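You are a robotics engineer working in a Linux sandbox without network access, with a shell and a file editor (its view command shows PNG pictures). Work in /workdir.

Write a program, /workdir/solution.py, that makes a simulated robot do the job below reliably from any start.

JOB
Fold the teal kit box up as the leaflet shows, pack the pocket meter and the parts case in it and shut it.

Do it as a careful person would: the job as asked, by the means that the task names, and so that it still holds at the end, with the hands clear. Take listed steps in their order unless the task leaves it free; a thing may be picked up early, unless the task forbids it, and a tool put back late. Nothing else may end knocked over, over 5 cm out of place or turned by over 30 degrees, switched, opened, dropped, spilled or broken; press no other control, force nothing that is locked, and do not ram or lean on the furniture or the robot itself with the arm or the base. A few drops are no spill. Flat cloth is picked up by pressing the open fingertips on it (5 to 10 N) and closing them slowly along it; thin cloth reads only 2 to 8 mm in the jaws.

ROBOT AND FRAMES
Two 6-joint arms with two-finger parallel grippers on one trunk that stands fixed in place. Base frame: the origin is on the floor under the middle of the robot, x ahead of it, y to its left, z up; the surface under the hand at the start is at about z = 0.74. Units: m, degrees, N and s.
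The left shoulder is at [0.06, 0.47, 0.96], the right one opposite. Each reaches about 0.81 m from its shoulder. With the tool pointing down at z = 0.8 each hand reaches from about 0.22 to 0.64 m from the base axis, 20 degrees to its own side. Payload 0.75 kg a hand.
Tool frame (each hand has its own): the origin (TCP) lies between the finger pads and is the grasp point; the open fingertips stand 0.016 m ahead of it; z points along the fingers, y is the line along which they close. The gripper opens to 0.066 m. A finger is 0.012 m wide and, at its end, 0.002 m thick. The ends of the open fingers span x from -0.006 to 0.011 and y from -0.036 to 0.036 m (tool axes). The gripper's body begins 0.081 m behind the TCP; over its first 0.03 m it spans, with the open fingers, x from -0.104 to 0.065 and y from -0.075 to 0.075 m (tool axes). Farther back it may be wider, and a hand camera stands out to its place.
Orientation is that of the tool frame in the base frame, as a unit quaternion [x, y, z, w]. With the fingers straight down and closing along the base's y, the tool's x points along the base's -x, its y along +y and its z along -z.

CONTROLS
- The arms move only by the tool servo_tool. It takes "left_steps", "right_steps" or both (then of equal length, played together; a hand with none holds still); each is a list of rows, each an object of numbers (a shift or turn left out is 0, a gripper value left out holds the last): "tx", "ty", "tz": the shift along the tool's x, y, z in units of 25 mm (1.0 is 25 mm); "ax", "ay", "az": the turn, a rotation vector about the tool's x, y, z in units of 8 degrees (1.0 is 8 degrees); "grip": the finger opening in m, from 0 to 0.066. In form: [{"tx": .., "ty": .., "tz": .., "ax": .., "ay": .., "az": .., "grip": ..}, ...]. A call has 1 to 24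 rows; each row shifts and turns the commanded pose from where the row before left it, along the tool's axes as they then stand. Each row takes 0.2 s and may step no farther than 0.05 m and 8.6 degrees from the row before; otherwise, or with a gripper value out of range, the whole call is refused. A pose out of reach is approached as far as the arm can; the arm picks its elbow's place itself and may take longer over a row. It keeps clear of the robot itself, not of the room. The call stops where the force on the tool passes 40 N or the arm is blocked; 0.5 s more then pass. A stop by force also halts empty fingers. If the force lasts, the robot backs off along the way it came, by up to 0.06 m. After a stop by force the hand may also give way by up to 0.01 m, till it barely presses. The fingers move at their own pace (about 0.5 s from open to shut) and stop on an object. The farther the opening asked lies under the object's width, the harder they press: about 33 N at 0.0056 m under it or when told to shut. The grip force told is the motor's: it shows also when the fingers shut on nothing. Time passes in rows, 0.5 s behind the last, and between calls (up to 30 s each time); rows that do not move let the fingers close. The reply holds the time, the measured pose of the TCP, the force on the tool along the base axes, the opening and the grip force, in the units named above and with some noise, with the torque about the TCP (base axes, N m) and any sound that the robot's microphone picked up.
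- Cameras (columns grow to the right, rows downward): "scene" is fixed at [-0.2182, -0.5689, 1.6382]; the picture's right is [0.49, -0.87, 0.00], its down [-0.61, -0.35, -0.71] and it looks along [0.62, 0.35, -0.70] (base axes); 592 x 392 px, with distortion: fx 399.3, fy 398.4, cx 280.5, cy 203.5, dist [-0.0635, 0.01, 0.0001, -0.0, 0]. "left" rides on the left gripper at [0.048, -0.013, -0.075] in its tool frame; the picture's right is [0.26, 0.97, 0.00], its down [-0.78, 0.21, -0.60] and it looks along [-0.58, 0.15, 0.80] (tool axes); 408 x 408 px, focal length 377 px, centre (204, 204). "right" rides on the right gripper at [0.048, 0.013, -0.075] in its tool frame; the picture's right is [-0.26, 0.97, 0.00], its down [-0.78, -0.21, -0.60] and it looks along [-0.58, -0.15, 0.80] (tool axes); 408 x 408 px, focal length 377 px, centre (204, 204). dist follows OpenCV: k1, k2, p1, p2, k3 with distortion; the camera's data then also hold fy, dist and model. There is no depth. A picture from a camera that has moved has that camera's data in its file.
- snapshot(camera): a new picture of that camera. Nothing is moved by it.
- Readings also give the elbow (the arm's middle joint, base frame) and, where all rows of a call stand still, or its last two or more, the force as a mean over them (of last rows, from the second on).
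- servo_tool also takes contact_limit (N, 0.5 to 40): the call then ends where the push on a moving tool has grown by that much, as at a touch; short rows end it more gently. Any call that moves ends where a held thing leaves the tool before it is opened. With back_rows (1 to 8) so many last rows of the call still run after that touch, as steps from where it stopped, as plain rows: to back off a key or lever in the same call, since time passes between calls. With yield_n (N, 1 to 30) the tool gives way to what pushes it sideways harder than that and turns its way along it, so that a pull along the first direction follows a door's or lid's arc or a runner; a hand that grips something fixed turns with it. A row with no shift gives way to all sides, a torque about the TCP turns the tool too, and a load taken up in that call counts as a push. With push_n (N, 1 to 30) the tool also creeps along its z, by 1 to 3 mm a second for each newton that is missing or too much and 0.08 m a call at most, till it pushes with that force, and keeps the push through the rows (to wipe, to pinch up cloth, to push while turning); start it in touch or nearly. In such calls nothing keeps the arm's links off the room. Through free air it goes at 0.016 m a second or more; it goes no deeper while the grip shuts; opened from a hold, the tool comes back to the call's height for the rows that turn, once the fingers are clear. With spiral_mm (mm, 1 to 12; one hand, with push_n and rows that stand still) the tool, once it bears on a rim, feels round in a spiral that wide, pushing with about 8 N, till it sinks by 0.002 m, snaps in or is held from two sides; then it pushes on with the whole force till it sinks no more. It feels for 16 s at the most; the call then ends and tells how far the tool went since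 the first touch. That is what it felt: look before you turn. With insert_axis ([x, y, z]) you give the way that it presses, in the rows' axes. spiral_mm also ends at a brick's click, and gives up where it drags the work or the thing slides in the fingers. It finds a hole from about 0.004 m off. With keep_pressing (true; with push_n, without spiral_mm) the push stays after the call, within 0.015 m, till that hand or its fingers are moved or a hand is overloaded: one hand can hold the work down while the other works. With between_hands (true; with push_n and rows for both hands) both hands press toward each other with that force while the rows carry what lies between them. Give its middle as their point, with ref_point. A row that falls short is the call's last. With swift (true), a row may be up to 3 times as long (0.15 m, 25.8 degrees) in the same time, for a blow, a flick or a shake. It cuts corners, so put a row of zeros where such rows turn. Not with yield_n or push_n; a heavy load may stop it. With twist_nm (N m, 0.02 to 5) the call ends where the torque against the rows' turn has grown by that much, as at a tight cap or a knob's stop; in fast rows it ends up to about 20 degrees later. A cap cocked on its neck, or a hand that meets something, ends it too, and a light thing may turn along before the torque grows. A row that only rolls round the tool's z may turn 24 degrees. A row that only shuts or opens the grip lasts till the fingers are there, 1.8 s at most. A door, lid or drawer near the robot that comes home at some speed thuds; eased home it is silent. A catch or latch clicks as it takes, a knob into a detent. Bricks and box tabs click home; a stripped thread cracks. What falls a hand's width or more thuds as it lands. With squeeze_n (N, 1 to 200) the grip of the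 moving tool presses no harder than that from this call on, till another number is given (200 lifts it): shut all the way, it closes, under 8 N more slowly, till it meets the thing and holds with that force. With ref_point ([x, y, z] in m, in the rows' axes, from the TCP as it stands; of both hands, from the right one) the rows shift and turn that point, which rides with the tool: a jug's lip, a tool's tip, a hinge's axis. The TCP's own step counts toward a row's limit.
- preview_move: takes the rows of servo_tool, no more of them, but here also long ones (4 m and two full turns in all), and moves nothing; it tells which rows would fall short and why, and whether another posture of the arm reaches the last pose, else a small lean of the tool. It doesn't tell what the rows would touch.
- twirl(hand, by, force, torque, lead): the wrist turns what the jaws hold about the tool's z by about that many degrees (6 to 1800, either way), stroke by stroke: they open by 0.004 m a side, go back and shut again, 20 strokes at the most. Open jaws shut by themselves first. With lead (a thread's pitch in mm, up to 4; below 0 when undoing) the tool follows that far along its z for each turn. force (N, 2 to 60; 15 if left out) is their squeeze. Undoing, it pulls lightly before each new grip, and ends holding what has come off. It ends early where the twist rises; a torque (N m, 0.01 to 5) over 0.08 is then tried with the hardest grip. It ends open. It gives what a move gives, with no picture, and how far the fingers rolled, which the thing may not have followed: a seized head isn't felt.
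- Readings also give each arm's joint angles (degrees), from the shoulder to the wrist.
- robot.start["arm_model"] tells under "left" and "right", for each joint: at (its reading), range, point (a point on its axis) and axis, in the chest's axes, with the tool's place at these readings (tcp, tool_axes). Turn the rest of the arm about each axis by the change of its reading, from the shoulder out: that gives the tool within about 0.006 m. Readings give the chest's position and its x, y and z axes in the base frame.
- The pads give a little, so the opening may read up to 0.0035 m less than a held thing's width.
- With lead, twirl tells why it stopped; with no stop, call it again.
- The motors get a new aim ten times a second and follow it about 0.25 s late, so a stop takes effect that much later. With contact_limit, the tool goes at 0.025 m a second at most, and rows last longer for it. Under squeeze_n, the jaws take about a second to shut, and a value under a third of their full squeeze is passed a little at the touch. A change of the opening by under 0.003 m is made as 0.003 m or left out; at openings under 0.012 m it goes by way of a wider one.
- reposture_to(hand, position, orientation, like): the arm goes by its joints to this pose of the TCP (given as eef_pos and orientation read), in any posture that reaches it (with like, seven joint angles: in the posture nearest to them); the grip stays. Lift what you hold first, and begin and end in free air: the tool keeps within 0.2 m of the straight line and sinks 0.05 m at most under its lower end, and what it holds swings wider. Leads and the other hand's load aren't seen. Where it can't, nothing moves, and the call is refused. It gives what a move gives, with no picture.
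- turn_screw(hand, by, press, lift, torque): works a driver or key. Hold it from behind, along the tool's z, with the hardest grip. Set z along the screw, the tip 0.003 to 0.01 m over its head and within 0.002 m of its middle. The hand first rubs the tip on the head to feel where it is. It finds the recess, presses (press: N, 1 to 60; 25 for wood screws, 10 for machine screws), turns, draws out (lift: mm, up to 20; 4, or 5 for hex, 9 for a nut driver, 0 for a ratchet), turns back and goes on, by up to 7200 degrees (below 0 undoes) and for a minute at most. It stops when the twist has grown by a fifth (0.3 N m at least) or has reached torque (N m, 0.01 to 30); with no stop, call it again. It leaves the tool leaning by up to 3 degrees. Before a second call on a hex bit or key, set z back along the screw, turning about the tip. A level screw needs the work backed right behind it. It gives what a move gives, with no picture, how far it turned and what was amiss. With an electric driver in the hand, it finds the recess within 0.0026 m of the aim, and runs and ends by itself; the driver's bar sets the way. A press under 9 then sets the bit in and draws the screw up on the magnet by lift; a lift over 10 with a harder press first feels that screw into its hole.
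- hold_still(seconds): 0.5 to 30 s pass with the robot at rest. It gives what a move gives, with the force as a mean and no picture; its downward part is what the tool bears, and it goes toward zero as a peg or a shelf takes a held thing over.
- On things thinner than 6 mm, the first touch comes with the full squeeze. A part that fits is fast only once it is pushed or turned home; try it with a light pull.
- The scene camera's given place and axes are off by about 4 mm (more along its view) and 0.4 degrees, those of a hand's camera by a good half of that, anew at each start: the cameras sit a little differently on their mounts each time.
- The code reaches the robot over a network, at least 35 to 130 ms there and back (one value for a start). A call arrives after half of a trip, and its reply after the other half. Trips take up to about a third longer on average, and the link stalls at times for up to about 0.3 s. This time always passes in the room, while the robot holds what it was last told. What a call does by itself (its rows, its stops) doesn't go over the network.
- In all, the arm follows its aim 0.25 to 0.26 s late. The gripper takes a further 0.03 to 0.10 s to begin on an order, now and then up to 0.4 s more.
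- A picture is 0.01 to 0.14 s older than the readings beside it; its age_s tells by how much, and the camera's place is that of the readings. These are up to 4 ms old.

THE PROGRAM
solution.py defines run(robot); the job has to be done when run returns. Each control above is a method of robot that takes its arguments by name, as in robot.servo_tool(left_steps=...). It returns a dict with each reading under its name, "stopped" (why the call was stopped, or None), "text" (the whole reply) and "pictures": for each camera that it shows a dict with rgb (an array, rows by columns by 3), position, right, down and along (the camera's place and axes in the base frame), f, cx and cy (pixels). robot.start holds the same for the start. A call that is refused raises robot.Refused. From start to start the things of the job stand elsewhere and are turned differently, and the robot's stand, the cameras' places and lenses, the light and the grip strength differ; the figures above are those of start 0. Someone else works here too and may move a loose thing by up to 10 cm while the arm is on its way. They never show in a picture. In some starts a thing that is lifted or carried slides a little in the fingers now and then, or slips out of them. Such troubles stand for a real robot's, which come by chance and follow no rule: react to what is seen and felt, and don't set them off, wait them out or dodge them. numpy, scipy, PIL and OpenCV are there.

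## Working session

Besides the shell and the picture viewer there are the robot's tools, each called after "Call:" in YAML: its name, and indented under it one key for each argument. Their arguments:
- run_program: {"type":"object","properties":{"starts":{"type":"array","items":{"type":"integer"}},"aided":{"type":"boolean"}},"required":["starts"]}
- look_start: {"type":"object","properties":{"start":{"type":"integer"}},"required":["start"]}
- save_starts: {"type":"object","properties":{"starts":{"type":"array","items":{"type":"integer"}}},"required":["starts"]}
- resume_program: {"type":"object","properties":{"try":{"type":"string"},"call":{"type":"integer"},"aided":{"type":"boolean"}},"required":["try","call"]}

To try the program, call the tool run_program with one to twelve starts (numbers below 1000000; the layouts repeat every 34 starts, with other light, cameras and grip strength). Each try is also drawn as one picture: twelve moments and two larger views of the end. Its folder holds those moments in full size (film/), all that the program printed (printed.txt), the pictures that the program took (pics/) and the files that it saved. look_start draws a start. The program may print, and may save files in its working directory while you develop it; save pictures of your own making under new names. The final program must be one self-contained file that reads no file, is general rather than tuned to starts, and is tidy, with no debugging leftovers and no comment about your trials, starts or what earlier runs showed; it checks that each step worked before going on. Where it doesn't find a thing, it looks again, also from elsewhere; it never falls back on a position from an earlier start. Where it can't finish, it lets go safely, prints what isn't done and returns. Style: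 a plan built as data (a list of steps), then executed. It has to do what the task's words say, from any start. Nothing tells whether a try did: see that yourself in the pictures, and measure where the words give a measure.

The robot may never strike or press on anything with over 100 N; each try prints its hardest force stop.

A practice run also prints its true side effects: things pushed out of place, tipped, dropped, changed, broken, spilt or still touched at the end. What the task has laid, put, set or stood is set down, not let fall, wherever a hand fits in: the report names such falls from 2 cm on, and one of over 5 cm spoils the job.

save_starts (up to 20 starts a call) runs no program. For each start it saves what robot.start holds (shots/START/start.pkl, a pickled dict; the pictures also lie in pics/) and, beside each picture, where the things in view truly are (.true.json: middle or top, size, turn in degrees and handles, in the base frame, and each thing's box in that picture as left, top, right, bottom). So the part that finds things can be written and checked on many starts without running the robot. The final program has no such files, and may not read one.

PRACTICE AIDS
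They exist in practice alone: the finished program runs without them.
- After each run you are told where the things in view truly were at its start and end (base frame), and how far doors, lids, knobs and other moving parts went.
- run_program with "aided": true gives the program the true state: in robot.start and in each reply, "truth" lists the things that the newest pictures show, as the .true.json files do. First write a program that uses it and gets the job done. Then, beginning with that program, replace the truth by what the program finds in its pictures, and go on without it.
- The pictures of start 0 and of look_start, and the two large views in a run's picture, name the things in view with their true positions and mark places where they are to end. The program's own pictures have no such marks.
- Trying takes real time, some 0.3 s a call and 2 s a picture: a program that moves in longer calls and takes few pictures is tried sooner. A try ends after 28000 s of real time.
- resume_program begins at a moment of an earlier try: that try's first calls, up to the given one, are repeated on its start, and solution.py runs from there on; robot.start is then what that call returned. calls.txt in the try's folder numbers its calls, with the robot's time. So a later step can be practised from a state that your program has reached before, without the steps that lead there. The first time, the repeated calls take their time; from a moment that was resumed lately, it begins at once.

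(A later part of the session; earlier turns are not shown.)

```bash
cd /workdir; cat src/a_base.py src/b_card.py src/c_arm.py
```

```text
"""Fold the teal kit box, pack the pocket meter and the parts case in it and shut it.

The hand cameras are calibrated on the flat blank.  A hinged model of the card is fitted to their
pictures before and after every step, and each step of PLAN is repeated until its goal is seen.
Lengths are in metres in the base frame and in millimetres in the box frame; angles are in degrees.
"""
import re
from collections import namedtuple
from itertools import product

import cv2
import numpy as np
from scipy.ndimage import map_coordinates
from scipy.spatial import cKDTree
from scipy.spatial.transform import Rotation

TABLE = 0.74
UP = np.array([0.0, 0.0, 1.0])
HANDS = ('left', 'right')
OTHER = {'left': 'right', 'right': 'left'}
SIDE = {'left': 1, 'right': -1}


class Trouble(Exception):
    """A step cannot go on as planned."""


# ---------------------------------------------------------------- geometry

def unit(v):
    v = np.asarray(v, float)
    return v / np.linalg.norm(v, axis=-1, keepdims=True)


def polar(angle):
    return np.array([np.cos(np.radians(angle)), np.sin(np.radians(angle))])


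def rot_x(angle):
    c, s = polar(angle)
    return np.array([[1, 0, 0], [0, c, -s], [0, s, c]])


def rot_y(angle):
    c, s = polar(angle)
    return np.array([[c, 0, s], [0, 1, 0], [-s, 0, c]])


def rot_z(angle):
    c, s = polar(angle)
    return np.array([[c, -s, 0], [s, c, 0], [0, 0, 1]])


def turn(vector):
    """Rotation matrix of a rotation vector."""
    return cv2.Rodrigues(np.radians(np.asarray(vector, float)))[0]


def turn_of(matrix):
    """Rotation vector of a rotation matrix."""
    return np.degrees(Rotation.from_matrix(matrix).as_rotvec())


def tool(heading, tilt):
    """Orientation of a tool that points down, tilted toward the heading, its jaws closing across it."""
    return rot_z(heading) @ rot_y(-tilt) @ np.diag([-1.0, 1.0, -1.0])


def aim(along, closing):
    """Orientation of a tool whose fingers point along one vector and close along another."""
    z = unit(along)
    y = unit(closing - z * np.dot(closing, z))
    return np.array([np.cross(y, z), y, z]).T


def solve(residuals, start, mean, sigma, scale, rounds=2):
    """Robust Gauss-Newton fit with a Gaussian prior; parameters whose sigma is 0 stay as they are."""
    x = np.array(start, float)
    free = np.flatnonzero(sigma)
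    for _ in range(rounds):
        r = residuals(x)
        jacobian = np.zeros((len(r), len(free)))
        for column, i in enumerate(free):
            moved = x.copy()
            moved[i] += 1e-3 * sigma[i]
            jacobian[:, column] = (residuals(moved) - r) / 1e-3
        offset, step = (x - mean)[free] / sigma[free], np.zeros(len(free))
        for _ in range(4):
            weighted = jacobian.T / (scale ** 2 + (r + jacobian @ step) ** 2) / 2
            step = -np.linalg.solve(weighted @ jacobian + np.eye(len(free)), weighted @ r + offset)
        x[free] += step * sigma[free]
    return x


# ---------------------------------------------------------------- the card
# Box frame: origin under the middle of the base, Y toward the front wall, X away from the robot.

Panel = namedtuple('Panel', 'parent crease outward outline')
HALF_CARD = 1.5
FAR, NEAR = 1, -1
FRONT, BACK = 1, -1


def side_name(side):
    return 'far side' if side == FAR else 'near side'


def ear_name(side, end):
    return ('far ' if side == FAR else 'near ') + ('front ear' if end == FRONT else 'back ear')


def wing_name(side):
    return 'far wing' if side == FAR else 'near wing'


def cut_panels():
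    """The panels of the flat blank, each after the one that it hangs on."""
    def strip(parent, y0, half0, y1, half1):
        outline = [(-half0, y0), (half0, y0), (half1, y1), (-half1, y1)]
        return Panel(parent, (0, y0), (0, np.sign(y1 - y0)), np.array(outline, float))

    panels = {'base': strip(None, -86.5, 86.5, 86.5, 86.5),
              'front wall': strip('base', 86.5, 88, 135.7, 88),
              'wall top': strip('front wall', 135.7, 84.5, 142.4, 84.5),
              'inner wall': strip('wall top', 142.4, 84, 189.1, 81),
              'back wall': strip('base', -86.5, 86.5, -135.6, 86.5),
              'lid': strip('back wall', -135.6, 82, -298.7, 82),
              'flap': strip('lid', -298.7, 77, -339.1, 65.3)}
    wall = np.array([(86.5, -83.3), (135.4, -83.3), (135.4, 83.3), (86.5, 83.3)])
    wing = np.array([(82, -141.5), (91, -143), (101, -150.7), (106, -157), (122.9, -187), (122.9, -275.7), (82, -292)])
    tab = np.array([(32, 189.1), (65, 189.1), (65, 192.2), (32, 192.2)])
    for side in (FAR, NEAR):
        panels[side_name(side)] = Panel('base', (side * 86.5, 0), (side, 0), wall * (side, 1))
        panels[wing_name(side)] = Panel('lid', (side * 82, 0), (side, 0), wing * (side, 1))
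        panels[f'tab {side}'] = Panel('inner wall', (0, 189.1), (0, 1), tab * (side, 1))
        for end, tip in ((FRONT, 142.8), (BACK, 139.7)):
            ear = np.array([(89.5, 83.3), (133.7, 83.3), (133.7, tip - 18.8), (123.5, tip), (89.5, tip)])
            panels[ear_name(side, end)] = Panel(side_name(side), (0, end * 83.3), (0, end), ear * (side, end))
    return panels


PANELS = cut_panels()
NAMES = list(PANELS)
SLOTS = [np.array([(30, 77.4), (66, 77.4), (66, 82), (30, 82)]) * (side, 1) for side in (FAR, NEAR)]


def sides_of(outline):
    """Starts, ends and outward normals of the sides of a convex outline."""
    ends = np.roll(outline, -1, axis=0)
    normals = unit(ends - outline)[:, ::-1] * (1, -1)
    return outline, ends, normals * np.sign(((outline - outline.mean(0)) * normals).sum(1))[:, None]


SIDES = [sides_of(panel.outline) for panel in PANELS.values()]


def depth_in(index, points):
    """How far flat points lie inside a panel; negative outside it."""
    starts, _, normals = SIDES[index]
    return ((starts * normals).sum(1) - points @ normals.T).min(1)


def on_blank(points):
    return np.max([depth_in(i, points) for i in range(len(NAMES))], axis=0) >= 0


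def sample_edges(spacing=5):
    """Points along all panel outlines: their panel, place, outward normal and whether the card is cut there."""
    outlines = [(i, sides, 1) for i, sides in enumerate(SIDES)] + [(0, sides_of(slot), -1) for slot in SLOTS]
    rows = []
    for index, sides, sign in outlines:
        for start, end, normal in zip(*sides):
            count = int(np.linalg.norm(end - start) / spacing)
            rows += [(index, *(start + (end - start) * (k + 0.5) / count), *(normal * sign), sign) for k in range(count)]
    rows = np.array(rows)
    points, normals = rows[:, 1:3], rows[:, 3:5]
    return rows[:, 0].astype(int), points, normals, ~on_blank(points + normals * 0.5) | (rows[:, 5] < 0)


def sample_faces(spacing=12):
    """Points well inside the panels: their panel and place."""
    grid = np.mgrid[-132:133:spacing, -336:190:spacing].reshape(2, -1).T.astype(float)
    inside = np.array([depth_in(i, grid) for i in range(len(NAMES))])
    keep = inside.max(0) > 4
    return inside.argmax(0)[keep], grid[keep]


EDGE_PANEL, EDGE_POINT, EDGE_NORMAL, EDGE_CUT = sample_edges()
FACE_PANEL, FACE_POINT = sample_faces()


class Card:
    """The blank's state: x, y and yaw of its base, then the angle of each panel's crease."""

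    def __init__(self, state):
        self.state = np.array(state, float)
        self.centre, self.yaw = np.array([*self.state[:2], TABLE]), self.state[2]
        self.axes = rot_z(self.yaw)
        self.x, self.y = self.axes[:, 0], self.axes[:, 1]
        turns, shifts = [self.axes], [self.at(0, 0, HALF_CARD)]
        for name in NAMES[1:]:
            parent, crease, outward, _ = PANELS[name]
            crease, k = np.array([*crease, 0]) / 1000, NAMES.index(parent)
            turns.append(turns[k] @ turn(np.array([outward[1], -outward[0], 0]) * self[name]))
            shifts.append(shifts[k] + (turns[k] - turns[-1]) @ crease)
        self.turns, self.shifts = np.array(turns), np.array(shifts)

    def __getitem__(self, name):
        return self.state[3 + NAMES.index(name)]

    def bent(self, angles):
        """The same card with some creases at other angles."""
        state = self.state.copy()
        for name, angle in angles.items():
            state[3 + NAMES.index(name)] = angle
        return Card(state)

    def placed(self, pose):
        """The same card at another x, y and yaw."""
        return Card(np.r_[pose, self.state[3:]])

    def at(self, x, y, z=0.0):
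        """Base-frame place of a point of the box frame."""
        return self.centre + self.axes @ np.array([x, y, z]) / 1000

    def vectors(self, panels, flat):
        return np.einsum('nij,nj->ni', self.turns[panels, :, :2], flat)

    def points(self, panels, flat, lift=0.0):
        """Base-frame places of points of the flat blank, lifted off their panel's middle plane."""
        return self.shifts[panels] + (self.vectors(panels, flat) + self.turns[panels, :, 2] * np.reshape(lift, (-1, 1))) / 1000

    def behind(self, eye, points, own):
        """How far beyond each point the ray from the eye first meets another panel (negative: before it)."""
        rays = points - eye
        first = np.full(len(points), np.inf)
        for i, (axes, shift) in enumerate(zip(self.turns, self.shifts)):
            origin, way = (eye - shift) @ axes, rays @ axes
            reach = -origin[2] / np.where(abs(way[:, 2]) < 1e-9, 1e-9, way[:, 2])
            hit = (reach > 0) & (own != i) & (depth_in(i, (origin[:2] + way[:, :2] * reach[:, None]) * 1000) > 0)
            first = np.where(hit, np.minimum(first, reach), first)
        return (first - 1) * np.linalg.norm(rays, axis=1)

    def facing(self, eye, panels, flat):
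        """Cosine between each point's panel normal and its way to the eye."""
        return (unit(eye - self.points(panels, flat)) * self.turns[panels, :, 2]).sum(1)

    def visible_edges(self, eye):
        """Edge samples where the eye sees a teal face end, and that face's lift."""
        facing = self.facing(eye, EDGE_PANEL, EDGE_POINT)
        lift = HALF_CARD * np.sign(facing)
        inner = self.points(EDGE_PANEL, EDGE_POINT - EDGE_NORMAL * 2, lift)
        outer = self.points(EDGE_PANEL, EDGE_POINT + EDGE_NORMAL * 2.5)
        ends_seen = EDGE_CUT & ((unit(eye - outer) * self.vectors(EDGE_PANEL, EDGE_NORMAL)).sum(1) > 0.35)
        beyond = self.behind(eye, outer, EDGE_PANEL)
        clear = (abs(facing) > 0.12) & (self.behind(eye, inner, EDGE_PANEL) > 0)
        seen = np.flatnonzero(clear & (np.isinf(beyond) | (ends_seen & (beyond > 0.008))))
        return seen, lift[seen]

    def visible_faces(self, eye):
        """Places of the face samples that the eye sees, and their panels."""
        points = self.points(FACE_PANEL, FACE_POINT, HALF_CARD * np.sign(self.facing(eye, FACE_PANEL, FACE_POINT)))
        seen = self.behind(eye, points, FACE_PANEL) > 0
        return points[seen], FACE_PANEL[seen]


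# ---------------------------------------------------------------- the arms

TIP = np.array([0.003, 0.0, 0.016])         # middle of the fingers' ends in the tool frame
UPPER_ARM, FOREARM, WRIST, ELBOW_SET = 0.30594, 0.3, 0.2, 11.31
Chain = namedtuple('Chain', 'tcp axes joint_axes joint_points')


def shoulder(hand):
    return np.array([0.06, 0.47 * SIDE[hand], 0.96])


def forward(hand, q):
    """Tool pose and joint axes at the six joint angles."""
    waist = rot_z(q[0])
    elbow = shoulder(hand) + waist @ rot_y(q[1]) @ np.array([0.06, 0, 0.3])
    forearm = waist @ rot_y(q[1] + q[2] - 90)
    wrist = elbow + forearm[:, 0] * FOREARM
    pitched = forearm @ rot_x(q[3]) @ rot_y(q[4])
    rolled = pitched @ rot_x(q[5])
    return Chain(wrist + WRIST * pitched[:, 0], rolled[:, ::-1] * (-1, 1, 1),
                 np.array([UP, waist[:, 1], waist[:, 1], forearm[:, 0], pitched[:, 1], pitched[:, 0]]),
                 np.array([shoulder(hand), shoulder(hand), elbow, wrist, wrist, wrist]))


def inverse(hand, tcp, axes):
    """Joint angles for a tool pose, or None out of reach."""
    wrist = tcp - WRIST * axes[:, 2] - shoulder(hand)
    cosine = (wrist @ wrist - UPPER_ARM ** 2 - FOREARM ** 2) / (2 * UPPER_ARM * FOREARM)
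    if abs(cosine) > 1:
        return None
    bend = np.arccos(cosine)
    lean = np.arctan2(np.hypot(*wrist[:2]), wrist[2]) - np.arctan2(FOREARM * np.sin(bend), UPPER_ARM + FOREARM * cosine)
    waist, lean, bend = np.degrees([np.arctan2(wrist[1], wrist[0]), lean, bend])
    forearm = rot_z(waist) @ rot_y(lean + bend - 90)
    z = forearm.T @ axes[:, 2]
    twist, pitch = np.degrees([np.arctan2(z[1], -z[2]), np.arccos(np.clip(z[0], -1, 1))])
    y = (forearm @ rot_x(twist) @ rot_y(pitch)).T @ axes[:, 1]
    return np.array([waist, lean - ELBOW_SET, bend + ELBOW_SET, twist, pitch, np.degrees(np.arctan2(y[2], y[1]))])


def gravity(hand, q):
    """Torque of the arm's own weight about each joint, in kg m."""
    tcp, axes, joint_axes, points = forward(hand, q)
    masses = [(0.54, points[2], 2), (1.0, (points[2] + points[3]) / 2, 3),
              (1.0, 0.6 * points[3] + 0.4 * tcp - 0.006 * axes[:, 0], 6)]
    torque = np.zeros(6)
    for mass, centre, joints in masses:
        torque[:joints] += mass * (np.cross(centre - points[:joints], -UP) * joint_axes[:joints]).sum(1)
    return torque


def hull(hand, q, width):
    """Spheres (x, y, z, radius) that cover the fingers, the gripper with its cameras and the forearm."""
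    tcp, axes, _, points = forward(hand, q)
    balls = []
    for s in (-1, 1):
        balls += [(0.003, s * (width / 2 + 0.001), 0.012, 0.004), (0.003, s * (width / 2 + 0.002), 0.002, 0.007)]
        for z, half, thick in ((-0.012, 0.006, 0.005), (-0.028, 0.009, 0.007), (-0.045, 0.012, 0.009), (-0.06, 0.016, 0.011)):
            balls += [(0.004 + k * half, s * (width / 2 + thick), z, thick + 0.002) for k in (-1, 1)]
    balls += [(x, y, -0.097, 0.02) for x in (-0.016, 0.016) for y in (-0.057, -0.028, 0, 0.028, 0.057)]
    balls += [(0.048, -0.013 * SIDE[hand], -0.08, 0.018), (-0.05, 0, -0.118, 0.02)]
    balls += [(-0.083, y, -0.108, 0.028) for y in (-0.008, 0.008)] + [(0, 0, z, 0.033) for z in (-0.13, -0.165, -0.2)]
    balls = np.array(balls)
    balls[:, :3] = tcp + balls[:, :3] @ axes.T
    return np.r_[balls, [[*(points[3] + (points[2] - points[3]) * t), 0.035] for t in (0.15, 0.3, 0.5, 0.7, 1)]]


def gap(balls, others):
    return (np.linalg.norm(balls[:, None, :3] - others[None, :, :3], axis=2) - balls[:, None, 3] - others[None, :, 3]).min()


def gap_to_stand(balls):
    """Distance from the plate that the arms stand on."""
    return (np.hypot(np.maximum(balls[:, 0] - 0.18, 0), np.maximum(balls[:, 2] - 0.835, 0)) - balls[:, 3]).min()


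def read_joints(reply, hand):
    axes = Rotation.from_quat(reply[hand + '_orientation']).as_matrix()
    return inverse(hand, np.array(reply[hand + '_eef_pos']), axes)
```

```bash
cd /workdir; cat src/f_bot.py
```

```text
# ---------------------------------------------------------------- moving
# The joints are soft: each command leads its joint by the sag, the friction and the wanted force.

SAG = np.array([0, -1.5, -0.95, -9.6, -4.3, -46])           # degrees per kg m
STIFFNESS = np.array([2.0, 4.3, 4.3, 0.4, 0.65, 0.15])      # N m per degree
FRICTION = np.array([0.18, 0.53, 0.55, 0.17, 0.31, 0.24])   # degrees
FRICTION_PER_LOAD = np.array([0, 0.5, 0, 0.3, 0, 0])
JOINT_STEP = np.array([3, 3, 4, 6, 5, 7])                   # degrees per row in free air
JOINT_LOW = np.array([-100, -70, 32, -160, 18, -168])
JOINT_HIGH = np.array([100, 68, 168, 160, 120, 168])
OPEN = 0.066
NO_FORCE = np.zeros(3)

# One row of a path: the fingers' ends, the tool's axes, the opening, a force and where in the tool it acts.
Way = namedtuple('Way', 'tip axes grip force at', defaults=(NO_FORCE, np.zeros(3)))


def between(start, end, step=0.02):
    """Ways along a straight line, the start left out."""
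    swivel = turn_of(start.axes.T @ end.axes)
    count = int(max(1, np.ceil(np.linalg.norm(end.tip - start.tip) / step - 1e-6), np.ceil(np.linalg.norm(swivel) / 5 - 1e-6)))
    return [end._replace(tip=start.tip + (end.tip - start.tip) * t, axes=start.axes @ turn(swivel * t))
            for t in np.arange(1, count + 1) / count]


def through(ways, step=0.02):
    return [ways[0]] + [way for start, end in zip(ways, ways[1:]) for way in between(start, end, step)]


def shifted(way, shift, **changes):
    return way._replace(tip=way.tip + shift, **changes)


def either_way_round(ways):
    """The same path with the fingers as given and swapped."""
    return [ways, [way._replace(axes=way.axes * (-1, -1, 1), at=way.at * (-1, -1, 1)) for way in ways]]


def on_corner(way):
    """The way that has the lowest corner of the fingers' ends where their middle was."""
    return shifted(way, way.axes[:, 0] * 0.005 * np.clip(way.axes[2, 0] * 8, -1, 1))


def gap_to_leaflet(balls):
    """Distance from the space behind the blank where the leaflet leans."""
    x, y, z, radius = balls.T
    return (np.maximum(0.535 + 0.33 * (z - TABLE) - x, abs(y) - 0.25) - radius).min()


def strain(qs):
    """A cost for postures that are stretched or have a straight or much rolled wrist."""
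    return max(0, 55 - qs[:, 2].min()) / 2e3 + max(0, 35 - qs[:, 4].min()) / 2e3 + abs(qs[:, 5]).max() / 4e4


class Arm:
    """One arm's readings, calibration and last commands."""

    def __init__(self, hand, reply):
        self.hand, self.error = hand, np.zeros(len(ERROR_SIGMA))
        self.q, self.width = read_joints(reply, hand), reply[hand + '_gripper_width']
        self.goal, self.grip = self.q, OPEN
        self.commanded = self.resting       # the pose that the next row starts from
        self.sure = False                   # whether that is known, or only estimated
        self.relaxed = None                 # command without the lead for friction
        self.bias = np.zeros((2, 6))        # further lead that was learnt for rising and falling joints
        self.hold, self.pressing = None, 0  # how it holds the card, and how hard it bears down
        self.load = None                    # spheres in the tool frame that cover what is carried

    @property
    def tip(self):
        return true_tool(self.hand, self.q, self.error)[0]

    @property
    def way(self):
        return Way(*true_tool(self.hand, self.goal, self.error), self.grip)

    @property
    def resting(self):
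        """The command under which the arm would stay where it is, bearing only its own weight."""
        return forward(self.hand, self.q + SAG * gravity(self.hand, self.q))[:2]

    def hull(self, q=None, width=None):
        q = self.q if q is None else q
        balls = hull(self.hand, q + self.error[:6], self.width if width is None else width)
        if self.load is None:
            return balls
        tip, axes = true_tool(self.hand, q, self.error)
        return np.r_[balls, np.c_[tip + self.load[:, :3] @ axes.T, self.load[:, 3]]]

    def joints(self, way):
        q = inverse(self.hand, way.tip - way.axes @ TIP - self.error[6:9], way.axes)
        if q is None:
            raise Trouble(f'a place is out of the {self.hand} arm\'s reach')
        return q - self.error[:6]

    def commands(self, qs, ways):
        """Poses to command so that the joints pass through qs with the ways' forces; and who moved last."""
        poses, reached, heading, travel = [], self.q, np.zeros(6), np.zeros(6)
        for q, way in zip(qs, ways):
            change = q - reached
            now = np.sign(change) * (abs(change) > 0.04) * (self.hold is None)
            travel = np.where(now * heading < 0, 0, travel) + abs(change * now)
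            heading, reached = now, np.where(now != 0, q, reached)
            tcp, axes, joint_axes, points = forward(self.hand, q)
            sag = SAG * gravity(self.hand, q)
            load = sag + np.cross(joint_axes, tcp + axes @ (TIP + way.at) - points) @ way.force / STIFFNESS
            friction = heading * (FRICTION + FRICTION_PER_LOAD * np.maximum(abs(load), abs(sag)))
            bias = np.select([heading > 0, heading < 0], self.bias, self.bias.mean(0))
            poses.append(forward(self.hand, q + load + friction + bias)[:2])
        self.relaxed = forward(self.hand, q + load + self.bias.mean(0))[:2]
        return poses, heading * (travel > 0.5)


class Mover:
    """Both arms, with what they must keep clear of."""

    def __init__(self, robot):
        self.robot = robot
        self.arms = {hand: Arm(hand, robot.start) for hand in HANDS}
        self.card = Card(np.r_[0.42, 0.02, 0, np.zeros(len(NAMES))])
        self.clicks = self.presses = 0      # heard and made since the front was rolled

    def read(self, reply):
        for hand, arm in self.arms.items():
            arm.q, arm.width = read_joints(reply, hand), reply[hand + '_gripper_width']
        self.clicks += sum(line.count('click') for line in reply['text'].split('\n') if line.startswith('heard'))

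    def wait(self, seconds):
        self.read(self.robot.hold_still(seconds=seconds))

    def resync(self, hand):
        """Give an arm whose command is only estimated one that is known, where it stands."""
        arm = self.arms[hand]
        if not arm.sure:
            tcp, axes = arm.resting
            self.read(self.robot.reposture_to(hand=hand, position=tcp.tolist(),
                                              orientation=Rotation.from_matrix(axes).as_quat().tolist()))
            arm.commanded, arm.sure, arm.goal, arm.relaxed = (tcp, axes), True, arm.q, None

    def send(self, poses, grips, options):
        """Play commanded poses as rows, in as few calls as can be."""
        done, total = 0, len(next(iter(poses.values())))
        while done < total:
            rows, sources = {hand: [] for hand in poses}, []
            while done < total:
                moves = {hand: (poses[hand][done][0] - self.arms[hand].commanded[0],
                                turn_of(self.arms[hand].commanded[1].T @ poses[hand][done][1])) for hand in poses}
                parts = int(np.ceil(max(max(np.linalg.norm(shift) / 0.048, np.linalg.norm(swivel) / 8.4, 1e-3)
                                        for shift, swivel in moves.values())))
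                if sources and len(sources) + parts > 24:
                    break
                for hand, (shift, swivel) in moves.items():
                    for part in range(parts):
                        axes = self.arms[hand].commanded[1] @ turn(swivel * part / parts)
                        values = np.r_[shift @ axes / 0.025, swivel / 8] / parts
                        rows[hand].append(dict(zip(('tx', 'ty', 'tz', 'ax', 'ay', 'az'), values.tolist()),
                                               grip=float(np.clip(grips[hand][done], 0, OPEN))))
                    self.arms[hand].commanded = poses[hand][done]
                sources += [done] * parts
                done += 1
            reply = self.robot.servo_tool(**{hand + '_steps': steps for hand, steps in rows.items()}, **options)
            self.read(reply)
            for hand, arm in self.arms.items():
                if reply['stopped'] or f'{hand} hand out of reach' in reply['text']:
                    arm.commanded, arm.sure = arm.resting, False
            if reply['stopped']:
                row = re.search(r'row (\d+)', reply['text'])
                if 'left the tool' not in reply['stopped'] or not row:
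                    raise Trouble('the move was stopped: ' + reply['stopped'])
                done = min(sources[int(row.group(1)) - 1] + 1, total - 1)

    def play(self, paths, joints=None, learn=False, **options):
        """Move one or both hands along equally long paths."""
        joints = joints or {hand: [self.arms[hand].joints(way) for way in ways] for hand, ways in paths.items()}
        count = len(next(iter(paths.values())))
        poses, headings, grips = {}, {}, {}
        for hand, arm in self.arms.items():
            if hand in paths:
                poses[hand], headings[hand] = arm.commands(joints[hand], paths[hand])
                grips[hand] = [way.grip for way in paths[hand]]
                arm.goal, arm.grip = joints[hand][-1], grips[hand][-1]
            elif arm.relaxed is not None and not options:
                poses[hand], grips[hand], arm.relaxed = [arm.relaxed] * count, [arm.grip] * count, None
        self.send(poses, grips, options)
        for hand, heading in headings.items():
            arm = self.arms[hand]
            if learn and arm.sure:
                arm.bias += 0.6 * np.clip(arm.goal - arm.q, -1, 1) * np.array([heading > 0, heading < 0])

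    def run(self, hand, ways, share=0.0, **options):
        """Move one hand along ways; the hand that holds the card leans against a share of their force."""
        ways = either_way_round(ways)[int(ways[0].axes[:, 1] @ self.arms[hand].way.axes[:, 1] < 0)]
        paths, holder = {hand: ways}, self.arms[OTHER[hand]]
        if share and holder.hold:
            paths[holder.hand] = [holder.way._replace(force=-share * way.force * (1, 1, 0) - UP * holder.pressing) for way in ways]
        self.play(paths, **options)

    def move(self, hand, way, step=0.02, **options):
        self.run(hand, between(self.arms[hand].way, way, step), **options)

    def clearance(self, hand, qs, widths, card=False):
        """Least distance from the other arm, the stand, the leaflet, the joints' limits and, if asked, the card."""
        arm, other = self.arms[hand], self.arms[OTHER[hand]].hull()
        points = self.card.points(EDGE_PANEL[::3], EDGE_POINT[::3])
        raised = np.c_[points, np.full(len(points), 0.012)]
        least = np.inf
        for q, width in zip(qs, np.broadcast_to(widths, len(qs))):
            balls = arm.hull(q, width)
            least = min(least, gap(balls, other) - 0.008, gap_to_stand(balls) - 0.004, (gap_to_leaflet(balls) + 0.02) / 2,
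                        np.minimum(q - JOINT_LOW, JOINT_HIGH - q).min() / 1000)
            if card:
                least = min(least, gap(balls, raised), (balls[:, 2] - balls[:, 3]).min() - TABLE - 0.025)
        return least

    def choose(self, hand, options, card=False, cost=strain, thin=2, jump=100, first=0.0):
        """The path with the most room; of roomy ones the cheapest, with a bonus for coming first."""
        scored = []
        for rank, ways in enumerate(options):
            try:
                qs = np.array([self.arms[hand].joints(way) for way in ways])
            except Trouble:
                continue
            if len(qs) == 1 or abs(np.diff(qs, axis=0)).max() < jump:
                checked = [*range(0, len(qs) - 1, max(1, thin)), -1]
                room = self.clearance(hand, qs[checked], [ways[k].grip for k in checked], card)
                scored.append((min(room, 0.015) - cost(qs) - first * rank, room, ways))
        if not scored or max(room for _, room, _ in scored) < -0.02:
            raise Trouble(f'the {hand} hand has no room for a move')
        return max(scored, key=lambda entry: entry[0])[2]

    def route(self, hand, goal):
        """Joint angles through free air to a way, and their clearance beyond that of the two ends."""
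        arm = self.arms[hand]
        ends = [arm.q, arm.joints(goal)]
        needed = min(0, self.clearance(hand, ends, [arm.width, goal.grip], True))
        best = -np.inf, None
        for back, aside, up in ((0, 0, 0), (0, 0, 4), (5, 0, 3), (0, 0, 10), (1, 6, 4), (6, 0, 9), (2, 12, 6), (1, 6, 16), (4, 20, 10)):
            detour = np.array([-back, aside * SIDE[hand], up]) / 100
            try:
                stops = [arm.joints(shifted(way, detour)) for way in (arm.way, goal) if up]
            except Trouble:
                continue
            stops = [ends[0], *stops, ends[1]]
            qs = [q for a, b in zip(stops, stops[1:])
                  for q in np.linspace(a, b, int(max(abs(b - a) / JOINT_STEP)) + 2)[1:]]
            room = self.clearance(hand, qs, goal.grip, True) - needed
            if room > best[0] + 0.002:
                best = room, qs
            if room > -0.001:
                break
        return best

    def fly(self, hand, goal):
        """Go through free air; the other hand makes room if it holds nothing."""
        self.release(hand)
        self.resync(hand)
        room, qs = self.route(hand, goal)
        if room < -0.004 and not self.arms[OTHER[hand]].hold and not np.array_equal(goal.tip, HOME[hand].tip):
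            self.home(OTHER[hand])
            room, qs = self.route(hand, goal)
        if room < -0.025:
            raise Trouble(f'the {hand} hand has no free way')
        self.play({hand: [goal] * len(qs)}, {hand: qs}, learn=True)
        self.resync(hand)

    def home(self, hand):
        if np.linalg.norm(self.arms[hand].tip - HOME[hand].tip) > 0.02:
            self.fly(hand, HOME[hand])

    def rise(self, hand, height=0.07):
        way = self.arms[hand].way
        self.run(hand, between(way, shifted(way, UP * 0.01), 0.005) + between(shifted(way, UP * 0.01), shifted(way, UP * height)))

    def approach(self, hand, ways, offset, first=0.0):
        """Come to the start of a path from a point beside it, with the fingers the better way round for all of it."""
        start = self.choose(hand, either_way_round(ways), first=first)[0]._replace(force=NO_FORCE)
        self.fly(hand, shifted(start, offset))
        self.move(hand, start, 0.012, learn=True)

    def press_on(self, hand, way, force):
        """Set the lowest corner of the fingers' ends on a point and bear down."""
        way = on_corner(way)
        self.fly(hand, shifted(way, UP * 0.07))
        self.move(hand, shifted(way, UP * 0.008), 0.008, learn=True)
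        self.run(hand, [shifted(way, UP * z / 1000, force=-UP * force * share)
                        for z, share in ((5, 0), (2, 0), (0, 0), (-0.7, 0.3), (-1.4, 0.6), (-2, 0.9))])
        if abs(self.arms[hand].tip[2] - way.tip[2]) > 0.008:
            raise Trouble(f'the {hand} hand has missed its place on the card')

    def release(self, hand):
        arm = self.arms[hand]
        if arm.hold:
            arm.hold = None
            self.rise(hand, 0.08)

    def withdraw(self):
        """After a stop: let go and draw both hands up."""
        for hand, arm in sorted(self.arms.items(), key=lambda pair: pair[1].hold is not None):
            arm.goal, arm.hold, arm.relaxed = arm.q, None, None
            if arm.tip[2] > TABLE + 0.16:
                continue
            try:
                way = arm.way._replace(grip=min(OPEN, arm.width + 0.015))
                back = shifted(way, -way.axes[:, 2] * 0.03)
                self.run(hand, [way] * 3 + through([way, back, shifted(back, UP * max(0.02, TABLE + 0.11 - back.tip[2]))], 0.01))
            except Trouble as trouble:
                print(f'the {hand} hand could not draw back: {trouble}')


HOME = {hand: Way(np.array([0.33, 0.33 * SIDE[hand], 0.92]), tool(-40 * SIDE[hand], 10), OPEN) for hand in HANDS}
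```

```bash
cd /workdir; cat src/g_look.py src/i_pack.py; cat dev/debug.py; cat s; cat dev/an9.py dev/an11.py
```

```text
# ---------------------------------------------------------------- looking

# A hand camera's view: the point of the box frame, the heading and slant of the line of sight, and its length.
View = namedtuple('View', 'hand target heading slant distance')
CALIBRATION_VIEWS = [View('left', (0, 90, 0), -90, 10, 0.32), View('left', (-50, 90, 0), -130, 35, 0.25),
                     View('left', (50, 80, 0), -30, 35, 0.25), View('left', (0, 110, 0), -90, 45, 0.26),
                     View('left', (0, 60, 0), 120, 15, 0.28), View('left', (40, 100, 0), -60, 15, 0.23),
                     View('right', (0, -150, 0), 90, 10, 0.34), View('right', (-50, -130, 0), 130, 35, 0.25),
                     View('right', (60, -130, 0), 30, 35, 0.25), View('right', (0, -120, 0), 90, 45, 0.28),
                     View('right', (0, -240, 0), -120, 15, 0.28), View('right', (40, -250, 0), 60, 20, 0.24)]


class Worker(Mover):
    """The arms together with what their cameras have seen."""

    def __init__(self, robot):
        super().__init__(robot)
        self.items = {}                 # name: x, y and yaw
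        self.calibrated = False
        self.seen = set()               # the looks taken since anything was last touched
        self.whites = {camera: [] for camera in (*HANDS, 'scene')}
        self.mounts = {hand: Picture(robot.start['pictures'][hand], [], hand, arm.q).mount for hand, arm in self.arms.items()}

    def snapshot(self, hand=None):
        """A picture of a hand's camera at rest, or of the scene camera."""
        data = self.robot.snapshot(camera=hand or 'scene')['pictures'][hand or 'scene']
        if hand is None:
            return Picture(data, self.whites['scene'])
        eye, axes = camera_of(data)
        axes = axes @ self.mounts[hand].axes.T
        q = inverse(hand, eye - axes @ (self.mounts[hand].eye + TIP), axes)
        picture = Picture(data, self.whites[hand], hand, q, self.arms[hand].width)
        picture.camera = picture.placed(self.arms[hand].error)
        return picture

    def view(self, hand, target, heading, slant, distance, unlike=()):
        """A picture of a point along a line of sight, from the nearest posture or one unlike earlier ones."""
        arm, mount = self.arms[hand], self.mounts[hand]
        sight = rot_z(heading) @ rot_y(-slant) @ -UP
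        in_tool = aim(mount.axes @ (0, -0.05, 1), np.array([0, 1.0, 0]))
        options = []
        for spin in range(0, 360, 20):
            axes = aim(sight, rot_z(heading)[:, 1]) @ rot_z(spin) @ in_tool.T
            options.append([Way(target - sight * distance - axes @ mount.eye, axes, OPEN)])

        def cost(qs):
            if len(unlike):
                return -min(np.linalg.norm(qs[0] - q) for q in unlike) / 2e4
            return max(abs(qs[0] - arm.q) / JOINT_STEP) / 3e3 + strain(qs)

        self.fly(hand, self.choose(hand, options, True, cost)[0])
        return self.snapshot(hand)

    def card_view(self, view, unlike=()):
        target = self.card.at(*view.target)
        if not self.calibrated:
            target[0] = np.clip(target[0], 0.33, 0.5)
        return self.view(view.hand, target, self.card.yaw + view.heading, view.slant, view.distance, unlike)

    def find_card(self, pictures, shapes=({},), yaw_span=30):
        """Search for the card's silhouette in any of some shapes (angles of creases); tell how well it fits."""
        card, _ = max((search_card(self.card.bent(angles), pictures, 0.24, yaw_span, 0.016) for angles in shapes),
                      key=lambda entry: entry[1])
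        self.card, share = search_card(card, pictures, 0.02, 6, 0.004)
        return share

    def survey(self):
        """Find the flat blank and calibrate both hands on it."""
        for hand in HANDS:
            self.home(hand)
        pictures = [self.snapshot()]
        if self.find_card(pictures, yaw_span=60) < 0.6:
            for hand in HANDS:
                pictures.append(self.view(hand, np.array([0.42, 0.08 * SIDE[hand], TABLE]), -60 * SIDE[hand], 20, 0.42))
                self.home(hand)
            self.find_card(pictures, yaw_span=60)
        views, shifts = [], {hand: [] for hand in HANDS}
        for view in CALIBRATION_VIEWS:
            self.home(OTHER[view.hand])
            try:
                picture = self.card_view(view, [picture.q for picture, _ in views if picture.hand == view.hand])
            except Trouble:
                continue
            shifts[view.hand].append(picture.mount_shift(self.arms[view.hand].width))
            matches = register(picture, self.card)
            if matches:
                views.append((picture, matches))
        while all(sum(picture.hand == hand for picture, _ in views) >= 4 for hand in HANDS):
            card, errors, misfits = calibrate(views, self.card, {hand: np.median(shifts[hand], axis=0) for hand in HANDS})
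            if misfits.max() < 1:
                if all(max(abs(error[:9] / ERROR_SIGMA[:9])) < 4.5 for error in errors.values()):
                    self.card, self.calibrated = card, True
                    for hand, arm in self.arms.items():
                        arm.error = errors[hand]
                return
            del views[misfits.argmax()]

    def look(self, view, scans=()):
        """Update the card's state from a view; where it is not made out, search for it and look from elsewhere."""
        if not self.arms[OTHER[view.hand]].hold:
            self.home(OTHER[view.hand])
        best = Sighting(self.card, 0)
        shapes = [{}] + (scans[0][::len(scans[0]) // 8 + 1] if scans else [])
        for heading, slant, farther in ((0, 0, 0), (30, 5, 0.03), (-30, 5, 0.03), (0, -15, 0.06)):
            try:
                picture = self.card_view(view._replace(heading=view.heading + heading, slant=view.slant + slant,
                                                       distance=view.distance + farther))
            except Trouble:
                continue
            for search in (False, True):
                if search:
                    self.find_card([picture, self.snapshot()], shapes)
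                best = max(best, track(picture, self.arms[view.hand].error, self.card, scans), key=lambda s: s.share)
                if best.share > 0.62:
                    self.card = best.card
                if best.share > 0.79:
                    return
        if best.share < 0.62:
            raise Trouble('the box cannot be made out')

    def look_for(self, name):
        """Find an item: where it was last, where the scene camera shows its colour, then all over the bench."""
        def places():
            if name in self.items:
                yield self.items[name][:2]
            for pose, _ in item_blobs(self.snapshot(), name)[:2]:
                yield pose[:2]
            usual = 1 if name == 'pocket meter' else -1
            yield from (np.array([x, y * usual]) for y in (0.35, 0.12, 0.55, -0.12, -0.35) for x in (0.34, 0.52))

        for place in places():
            for distance in (0.3, 0.26):
                hand = 'left' if place[1] > 0 else 'right'
                try:
                    self.home(OTHER[hand])
                    reach = place - shoulder(hand)[:2]
                    picture = self.view(hand, np.r_[place, TABLE], np.degrees(np.arctan2(reach[1], reach[0])),
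                                        np.interp(np.linalg.norm(reach), [0.35, 0.6], [5, 25]), distance)
                except Trouble:
                    break
                pose, blobs = fit_item(picture, name), item_blobs(picture, name)
                if pose is not None:
                    self.items[name] = pose
                    return
                if not blobs:
                    break
                place = blobs[0][0][:2]
        raise Trouble(f'the {name} is nowhere to be seen')


# ---------------------------------------------------------------- handling the items

GRIP_HEIGHT = 0.0055
LANE = np.mgrid[0.27:0.441:0.017, -0.53:0.421:0.019].reshape(2, -1).T       # where the hands work low down


def laden(arm):
    return 0.047 < arm.width < 0.056


def check_load(arm, name):
    if not laden(arm):
        raise Trouble(f'the {name} is not in the fingers')


def carry(bot, name, pose, floor, height):
    """Take an item by its long sides, bring it to an x, y and yaw at some height and set it down on a floor."""
    start = bot.items[name]
    hand = 'left' if start[1] > 0 else 'right'
    if pose[1] * SIDE[hand] < -0.15:
        hand = OTHER[hand]
    arm, options = bot.arms[hand], []
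    for tilt in (0, 15, -15, 28, -28):
        for half_turn in (-180, 0, 180):
            options += either_way_round([Way(np.r_[start[:2], TABLE + GRIP_HEIGHT], tool(start[2] + 90, tilt), OPEN),
                                         Way(np.r_[pose[:2], TABLE + GRIP_HEIGHT + floor], tool(pose[2] + 90 + half_turn, tilt), 0.046)])
    take, put = bot.choose(hand, options, thin=1, jump=200, first=0.0002)
    bot.fly(hand, shifted(take, UP * 0.07))
    for lower in (0.028, 0):
        if not lies_at(bot.snapshot(hand), name, start, 0.005):
            raise Trouble(f'the {name} is no longer where it was seen')
        bot.move(hand, shifted(take, UP * lower), 0.007, learn=True)
    take = take._replace(grip=put.grip)
    bot.run(hand, [take] * 4)
    try:
        outline = item_points(name, start)[:16]
        arm.load = np.c_[(outline - take.tip) @ take.axes, np.full(16, 0.004)]
        check_load(arm, name)
        bot.move(hand, shifted(take, UP * height))
        check_load(arm, name)
        bot.fly(hand, shifted(put, UP * (height - floor)))
        check_load(arm, name)
        if not lies_at(bot.snapshot(hand), name, pose, 0.014, height):
            raise Trouble(f'the {name} has shifted in the fingers')
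        bot.move(hand, shifted(put, UP * 0.007), 0.008, learn=True)
        bot.move(hand, shifted(put, UP * -0.0005), 0.004)
    except (Trouble, bot.robot.Refused):
        if laden(arm):                                          # back where it lay, before the fingers open
            bot.fly(hand, shifted(take, UP * height))
            bot.move(hand, take, 0.005)
        raise
    finally:
        arm.load = None
    bot.items[name] = np.array(pose)
    bot.run(hand, [put._replace(grip=0.058)] * 3)
    bot.rise(hand, height + 0.02)


def swept(card, poses):
    """Points of the table that the card passes over on its way through poses."""
    points = []
    for pose in poses:
        for card in sweep(card, pose, 0.03):
            points += [card.points(EDGE_PANEL[::2], EDGE_POINT[::2]), card.points(FACE_PANEL[::3], FACE_POINT[::3])]
    return np.concatenate(points)[:, :2]


def room_of(name, pose, tree):
    return tree.query(item_points(name, pose)[:16, :2])[0].min()


def keep_out(bot, poses, lane):
    return cKDTree(np.r_[swept(bot.card, poses), LANE[:len(LANE) * lane]])


def in_the_way(bot, name, poses, lane):
    return 0 if room_of(name, bot.items[name], keep_out(bot, poses, lane)) > 0.02 else 3


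def park(bot, name, poses, lane):
    """Put an item on a bare spot of the bench that the blank and the hands do not need."""
    side = np.sign(bot.items[name][1])
    hand = 'left' if side > 0 else 'right'
    bot.home(OTHER[hand])
    picture = bot.view(hand, np.array([0.44, 0.39 * side, TABLE]), -10 * side, 12, 0.4)
    bare = ((np.hypot(picture.green, picture.blue) < 0.14) & (picture.clear > 0)).astype(np.float32)
    now, later = keep_out(bot, poses, lane), keep_out(bot, PLACES, True)
    own, other = (cKDTree(item_points(n, bot.items[n])[:16, :2]) for n in sorted(ITEMS, key=lambda n: n != name))

    def merit(pose):
        points = np.concatenate([item_points(name, pose, margin)[:16] for margin in (-0.015, 0.008)])
        free = (sample(bare, picture.project(points), 0) > 0.5) | (own.query(points[:, :2])[0] < 0.035)
        return (3 * min(room_of(name, pose, now), 0.032) + min(room_of(name, pose, later), 0.035) + 0.1 * free.mean()
                + 3 * min(room_of(name, pose, other), 0.03) - 0.02 * np.hypot(pose[0] - 0.45, pose[1] - 0.35 * side)
                - (gap_to_leaflet(np.c_[points, np.full(len(points), 0.04)]) < 0))

    spots = [(x, y * side, yaw) for x in np.arange(0.28, 0.545, 0.02) for y in np.arange(0.3, 0.55, 0.015) for yaw in (0, 90)]
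    carry(bot, name, max(spots, key=merit), 0, 0.045)


def place_in_box(bot, name):
    """An item's x and y in the box frame, and its turn from lying lengthwise."""
    pose = bot.items[name]
    return np.r_[(np.r_[pose[:2], TABLE] - bot.card.centre) @ bot.card.axes[:, :2] * 1000, (pose[2] - bot.card.yaw) % 180 - 90]


def off_berth(bot, name, y):
    return max(abs(place_in_box(bot, name) - (0, y, 0)) / (20, 7, 8))


def pack(bot, name, y):
    carry(bot, name, (*bot.card.at(0, y)[:2], bot.card.yaw + 90), 0.003, 0.075)




# ================================================================ DEV LAYER
import pickle, os, sys, time, traceback, builtins
np.set_printoptions(precision=3, suppress=True, linewidth=200)
OUT = open('out.txt', 'w'); VERB = open('verb.txt', 'w'); LOOKS = []; STATES = []; G = {}
OPT = eval(open('/workdir/dev/opt.txt').read()) if os.path.exists('/workdir/dev/opt.txt') else {}
def say(*a): builtins.print(*a, file=OUT, flush=True); builtins.print(*a, file=VERB, flush=True)
def print(*a): say('   !!', ' '.join(map(str, a))[:130])
TN = {'far side': 'left side', 'near side': 'right side', 'far wing': 'left lid wing', 'near wing': 'right lid wing', 'flap': 'lid flap'}
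for s_, t_ in (('far', 'left'), ('near', 'right')):
    for e_ in ('front', 'back'): TN[f'{s_} {e_} ear'] = f'{t_} {e_} ear'
SHORT = {n: ''.join(w[0] for w in n.split()) for n in NAMES[1:] if not n.startswith('tab')}; SHORT.update({'lid': 'lid', 'flap': 'fl', 'far wing': 'fwg', 'near wing': 'nwg'})
fm = lambda v, k=1000, d=1: '[%s]' % ' '.join('%.*f' % (d, x) for x in np.asarray(v, float) * k)
class Proxy:
    def __init__(s, robot):
        s.r = robot; s.start = robot.start; s.Refused = robot.Refused; s.n = 0; s.truth = {}; s.fresh = set(); s.t = robot.start['t']; s.note(robot.start)
    def note(s, r):
        s.t = r.get('t', s.t)
        if 'truth' in r: s.fresh = set()
        for t in r.get('truth', []): n = t['name'].replace('teal kit box ', ''); s.truth[n] = t; s.fresh.add(n)
        if 'left_eef_pos' in r: s.last = r
        extra = [l for l in r['text'].split('\n') if not l.startswith(('left_', 'right_', 'chest', 't:', 'taken')) and 'joints allow' not in l and 'stops so far' not in l]
        if extra and s.n: say('   >>', f'#{s.n}', ' / '.join(extra)[:150])
    def __getattr__(s, name):
        f = getattr(s.r, name)
        def call(**kw):
            r = f(**kw); s.n += 1; s.note(r)
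            if name == 'snapshot': s.data = r['pictures'][kw['camera']]
            return r
        return call
    def angles(s): return {n: s.truth[TN.get(n, n)]['now'] for n in SHORT if TN.get(n, n) in s.fresh}
    def box(s):
        t = s.truth.get('teal kit box')
        return None if t is None else np.r_[t['centre'][:2], (t['yaw'] + 360) % 360 - 180]
def compare(bot):
    p = bot.robot; b = p.box(); a = p.angles(); c = bot.card
    o = 'pose %s %.1f' % (fm(c.state[:2], d=0), c.yaw)
    if b is not None: o += ' err %s %.1f' % (fm(c.state[:2] - b[:2]), c.yaw - b[2])
    return o + ' ' + ' '.join('%s=%.0f' % (SHORT[n], c[n]) + ('/%.0f' % a[n] if n in a and abs(a[n] - c[n]) > 1.5 else '' if n in a else '?') for n in SHORT if abs(c[n]) > 2.5 or abs(a.get(n, 0)) > 2.5)
_play = Mover.play
def play(self, paths, *a, **kw):
    try: _play(self, paths, *a, **kw)
    finally:
        p = self.robot; caller = [f.name for f in traceback.extract_stack()[:-1] if f.name not in ('run', 'play', '<lambda>', 'wrapped')][-2:]
        for h, ways in paths.items():
            arm = self.arms[h]; B = self.card.axes
            builtins.print(f'#{p.n} {p.t:.0f}s {"/".join(caller)} {h[0]} tip', fm((arm.tip - self.card.centre) @ B), 'err', fm((arm.tip - ways[-1].tip) @ B), 'F', fm(np.array(p.last[h + '_contact_force']) @ B, 1, 0),
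                           'w%.1f' % (arm.width * 1000), 'q', fm(arm.q, 1, 0), '|', p.box(), ' '.join('%s=%.0f' % (SHORT[n], v) for n, v in p.angles().items() if abs(v) > 1.5), file=VERB, flush=True)
Mover.play = play
_track = track
def track(picture, error, card, scans):
    t = time.process_time(); s = _track(picture, error, card, scans); p = G['bot'].robot
    LOOKS.append(dict(kind='track', n=p.n, step=G['step'], data=p.data, hand=picture.hand, q=picture.q, error=error, card=card.state, scans=scans, result=s.card.state, box=p.box(), angles=p.angles()))
    G['seen'] = '#%d %.2f' % (p.n, s.share)
    if not s.share > 0.79: say('   poor track', G['seen'])
    return s
_look = Worker.look
def look(self, view, scans=()): _look(self, view, scans); say('   look', G.get('seen', ''), compare(self))
_snapshot = Worker.snapshot
def snapshot(self, hand=None):
    pic = _snapshot(self, hand); p = self.robot
    LOOKS.append(dict(kind='snap', n=p.n, step=G['step'], data=p.data, hand=hand, q=pic.q, error=hand and self.arms[hand].error, card=self.card.state, box=p.box(), angles=p.angles(), truth=dict(p.truth)))
    return pic
Worker.snapshot = snapshot
_calibrate = calibrate
def calibrate(views, card, mounts):
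    r = _calibrate(views, card, mounts); say('   calibrate', len(views), fm(r[2], 1)); return r
_survey = Worker.survey
def survey(self):
    _survey(self); say('   survey', compare(self))
    for h, arm in self.arms.items(): say('     ', h, fm(arm.error[:6], 1), fm(arm.error[6:12]), fm(arm.error[12:], 1))
_look_for = Worker.look_for
def look_for(self, name):
    _look_for(self, name); t = self.robot.truth.get(name); e = self.items[name]
    say('   found', name, f'#{self.robot.n}', fm(e[:2], d=0), '%.0f' % e[2], *(() if t is None else ('err', fm(e[:2] - t['centre'][:2]), '%.0f' % ((e[2] - t['yaw'] + 90) % 180 - 90), 'z', t['centre'][2], 'tilt', t.get('tilt'))))
def swap(f):
    for old, new in ((_look, look), (_look_for, look_for), (_survey, survey)):
        if f is old: return new
        for cell in getattr(f, '__closure__', None) or ():
            if cell.cell_contents is old: cell.cell_contents = new
    return f
Worker.look, Worker.look_for, Worker.survey = look, look_for, survey
_fly = Mover.route
def route(self, hand, goal):
    r = _fly(self, hand, goal)
    if r[0] < -0.004: builtins.print('   tight route', hand, round(r[0] * 1000), file=VERB)
    return r
Mover.route = route
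def state(bot): return dict(arms={h: dict(vars(a), hold=a.hold and tuple(a.hold)) for h, a in bot.arms.items()}, card=bot.card.state, items=dict(bot.items), clicks=bot.clicks, presses=bot.presses, calibrated=bot.calibrated, mounts={h: tuple(m) for h, m in bot.mounts.items()})
def mark(bot, what):
    STATES.append(pickle.dumps(dict(index=G['index'], n=bot.robot.n, t=bot.robot.t, what=what, truth=bot.robot.truth, **state(bot))))
class Done(BaseException): pass
_perform = perform
def perform(bot, step):
    G['index'] = i = PLAN.index(step); G['step'] = step.text; G['bot'] = bot
    if i < G.get('from', 0): return True
    if i > OPT.get('until', 99): raise Done
    if G.pop('load', None):
        st = G['st']; bot.card = Card(st['card']); bot.items = st['items']; bot.clicks = st['clicks']; bot.presses = st.get('presses', 0); bot.calibrated = st['calibrated']; bot.mounts = {h: Camera(*m) for h, m in st['mounts'].items()}
        for h, a in bot.arms.items(): vars(a).update(st['arms'][h]); a.hold = a.hold and Hold(*a.hold); a.sure = st['arms'][h].get('sure', h not in st.get('unsure', ()))
        bot.robot.n = st['n']; bot.robot.truth = {**st['truth'], **bot.robot.truth}
    say(f'{i} #{bot.robot.n} {bot.robot.t:.0f}s {step.text}'); mark(bot, 'start')
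    def act(bot): say(f'   act #{bot.robot.n}'); mark(bot, 'act'); step.act(bot)
    return _perform(bot, step._replace(look=swap(step.look), act=act))
exec(open('/workdir/dev/hook.py').read() if OPT.get('hook') else '')
_run = run
def run(robot):
    if robot.start['t'] > 0:
        k = int(os.getcwd().split('start')[-1]); G['st'] = st = pickle.load(open(f'/workdir/dev/resume{k}.pkl', 'rb')); G['from'] = OPT.get('from', st['index']); G['load'] = True
        global Picture
        _init = Worker.__init__
        def init(self, robot): Mover.__init__(self, robot); self.seen = set(); self.whites = {c: [] for c in ("left", "right", "scene")}
        Worker.__init__ = init
    p = Proxy(robot); t = time.time()
    try: _run(p)
    except Done: pass
    except Exception: say(traceback.format_exc())
    finally:
        say(f'end #{p.n} {p.t:.0f}s real {time.time() - t:.0f}s cpu {time.process_time():.0f}s')
        pickle.dump(LOOKS, open('looks.pkl', 'wb')); pickle.dump(STATES, open('states.pkl', 'wb'))
#!/bin/bash
# s [run] : short summary of each start: repeated acts, troubles, end
d=$(ls -d /workdir/runs/*_start* | sort | tail -1); n=${1:-$(basename $d | cut -d_ -f1)}
for x in /workdir/runs/${n}_start${2:-*}; do echo "== $(basename $x)"; python3 - $x/out.txt <<'P'
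import sys,re
steps=[];rep=[]
for l in open(sys.argv[1]):
    l=l.rstrip()
    if re.match(r'\d+ #',l): steps.append([l.split()[0],0])
    elif l.startswith('   act'): steps[-1][1]+=1
    elif l.startswith(('   !!','   >>','end','Trace')) or 'Error' in l or 'poor' in l: rep.append(f'  [{steps[-1][0]}] '+l.strip()[:135])
print('  acts',' '.join(f'{a}:{b}' for a,b in steps if b>1)); print('\n'.join(rep))
P
done; date
import glob,pickle,sys,re,numpy as np
rows=[]
for d in sorted(glob.glob('/workdir/runs/0[67]?_start*')):
    try: sts=[pickle.loads(s) for s in pickle.load(open(d+'/states.pkl','rb'))]
    except Exception: continue
    st=[s for s in sts if s['index']==28 and s['what']=='act']
    if not st or not st[0]['truth'] or sts[0]['index']>0: continue
    t=st[0]['truth']; g=lambda n: t.get(n,{}).get('now',np.nan)
    acts=lambda i: sum(s['index']==i and s['what']=='act' for s in sts)
    v=[g('right side'),g('right lid wing'),g('left side'),g('left lid wing')]
    gap=lambda s,w: 1.5-48.9*np.sin(np.radians(s-90))+19*np.sin(np.radians(w-90))
    print(d[-11:].lstrip('/s'),'near %.1f %.1f gap %.1f far %.1f %.1f gap %.1f'%(v[0],v[1],gap(*v[:2]),v[2],v[3],gap(*v[2:])),'acts',acts(9),acts(12),acts(23),acts(24),acts(28))
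import glob,re,sys,numpy as np
np.set_printoptions(precision=2,suppress=True,linewidth=200)
def vec(l,k): return np.array(re.search(k+r' \[([^\]]*)\]',l).group(1).split(),float)
rows={'near':[],'far':[],'front':[]}
for f in sorted(sum((glob.glob(f'/workdir/runs/{p}_start*/verb.txt') for p in sys.argv[1:]),[])):
    L=[l for l in open(f) if re.match(r'#\d+ \d+s prise_(side|front)/prise l tip',l)]
    for i in range(0,len(L)-3,4):
        a,b,c,d=L[i:i+4]; t=vec(a,'tip')
        kind='front' if 'prise_front' in a else 'far' if t[0]>0 else 'near'; key={'front':'fw','far':'fs','near':'ns'}[kind]
        out={'front':np.array([0,1,0]),'far':np.array([1,0,0]),'near':np.array([-1,0,0])}[kind]
        ang=lambda l: float((re.findall(r' %s=(\S+)'%key,l) or [0])[0]); w=lambda l: float(re.search(r' w([\d.]+)',l).group(1))
        rows[kind].append([ang(c),ang(d),ang(a),vec(a,'err')[2],vec(b,'tip')[2]-t[2],vec(b,'err')@out,w(b)-w(a),w(b),vec(b,'F')@out,vec(b,'F')[2],vec(a,'F')[2],vec(c,'err')@out,vec(c,'err')[2],w(c)])
names='top rest before floor rise xerr dw wb Fout Fz Fz0 xend zend wc'.split()
for k,r in rows.items():
    r=np.array(r); r0=r[r[:,2]<1.6]; print(k,len(r),'from flat',len(r0)); print('          ',' '.join('%6s'%n for n in names))
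    for lab,m in (('slip<2',r0[:,1]<2),('part',(r0[:,1]>=2)&(r0[:,1]<8.5)),('good',r0[:,1]>=8.5)):
        if m.any(): print('%-6s %3d'%(lab,m.sum()),' '.join('%6.2f'%v for v in r0[m].mean(0))); print('        sd',' '.join('%6.2f'%v for v in r0[m].std(0)))
    r1=r[r[:,2]>=1.6]; print('  from raised',len(r1),'good',(r1[:,1]>=8.5).sum())
```

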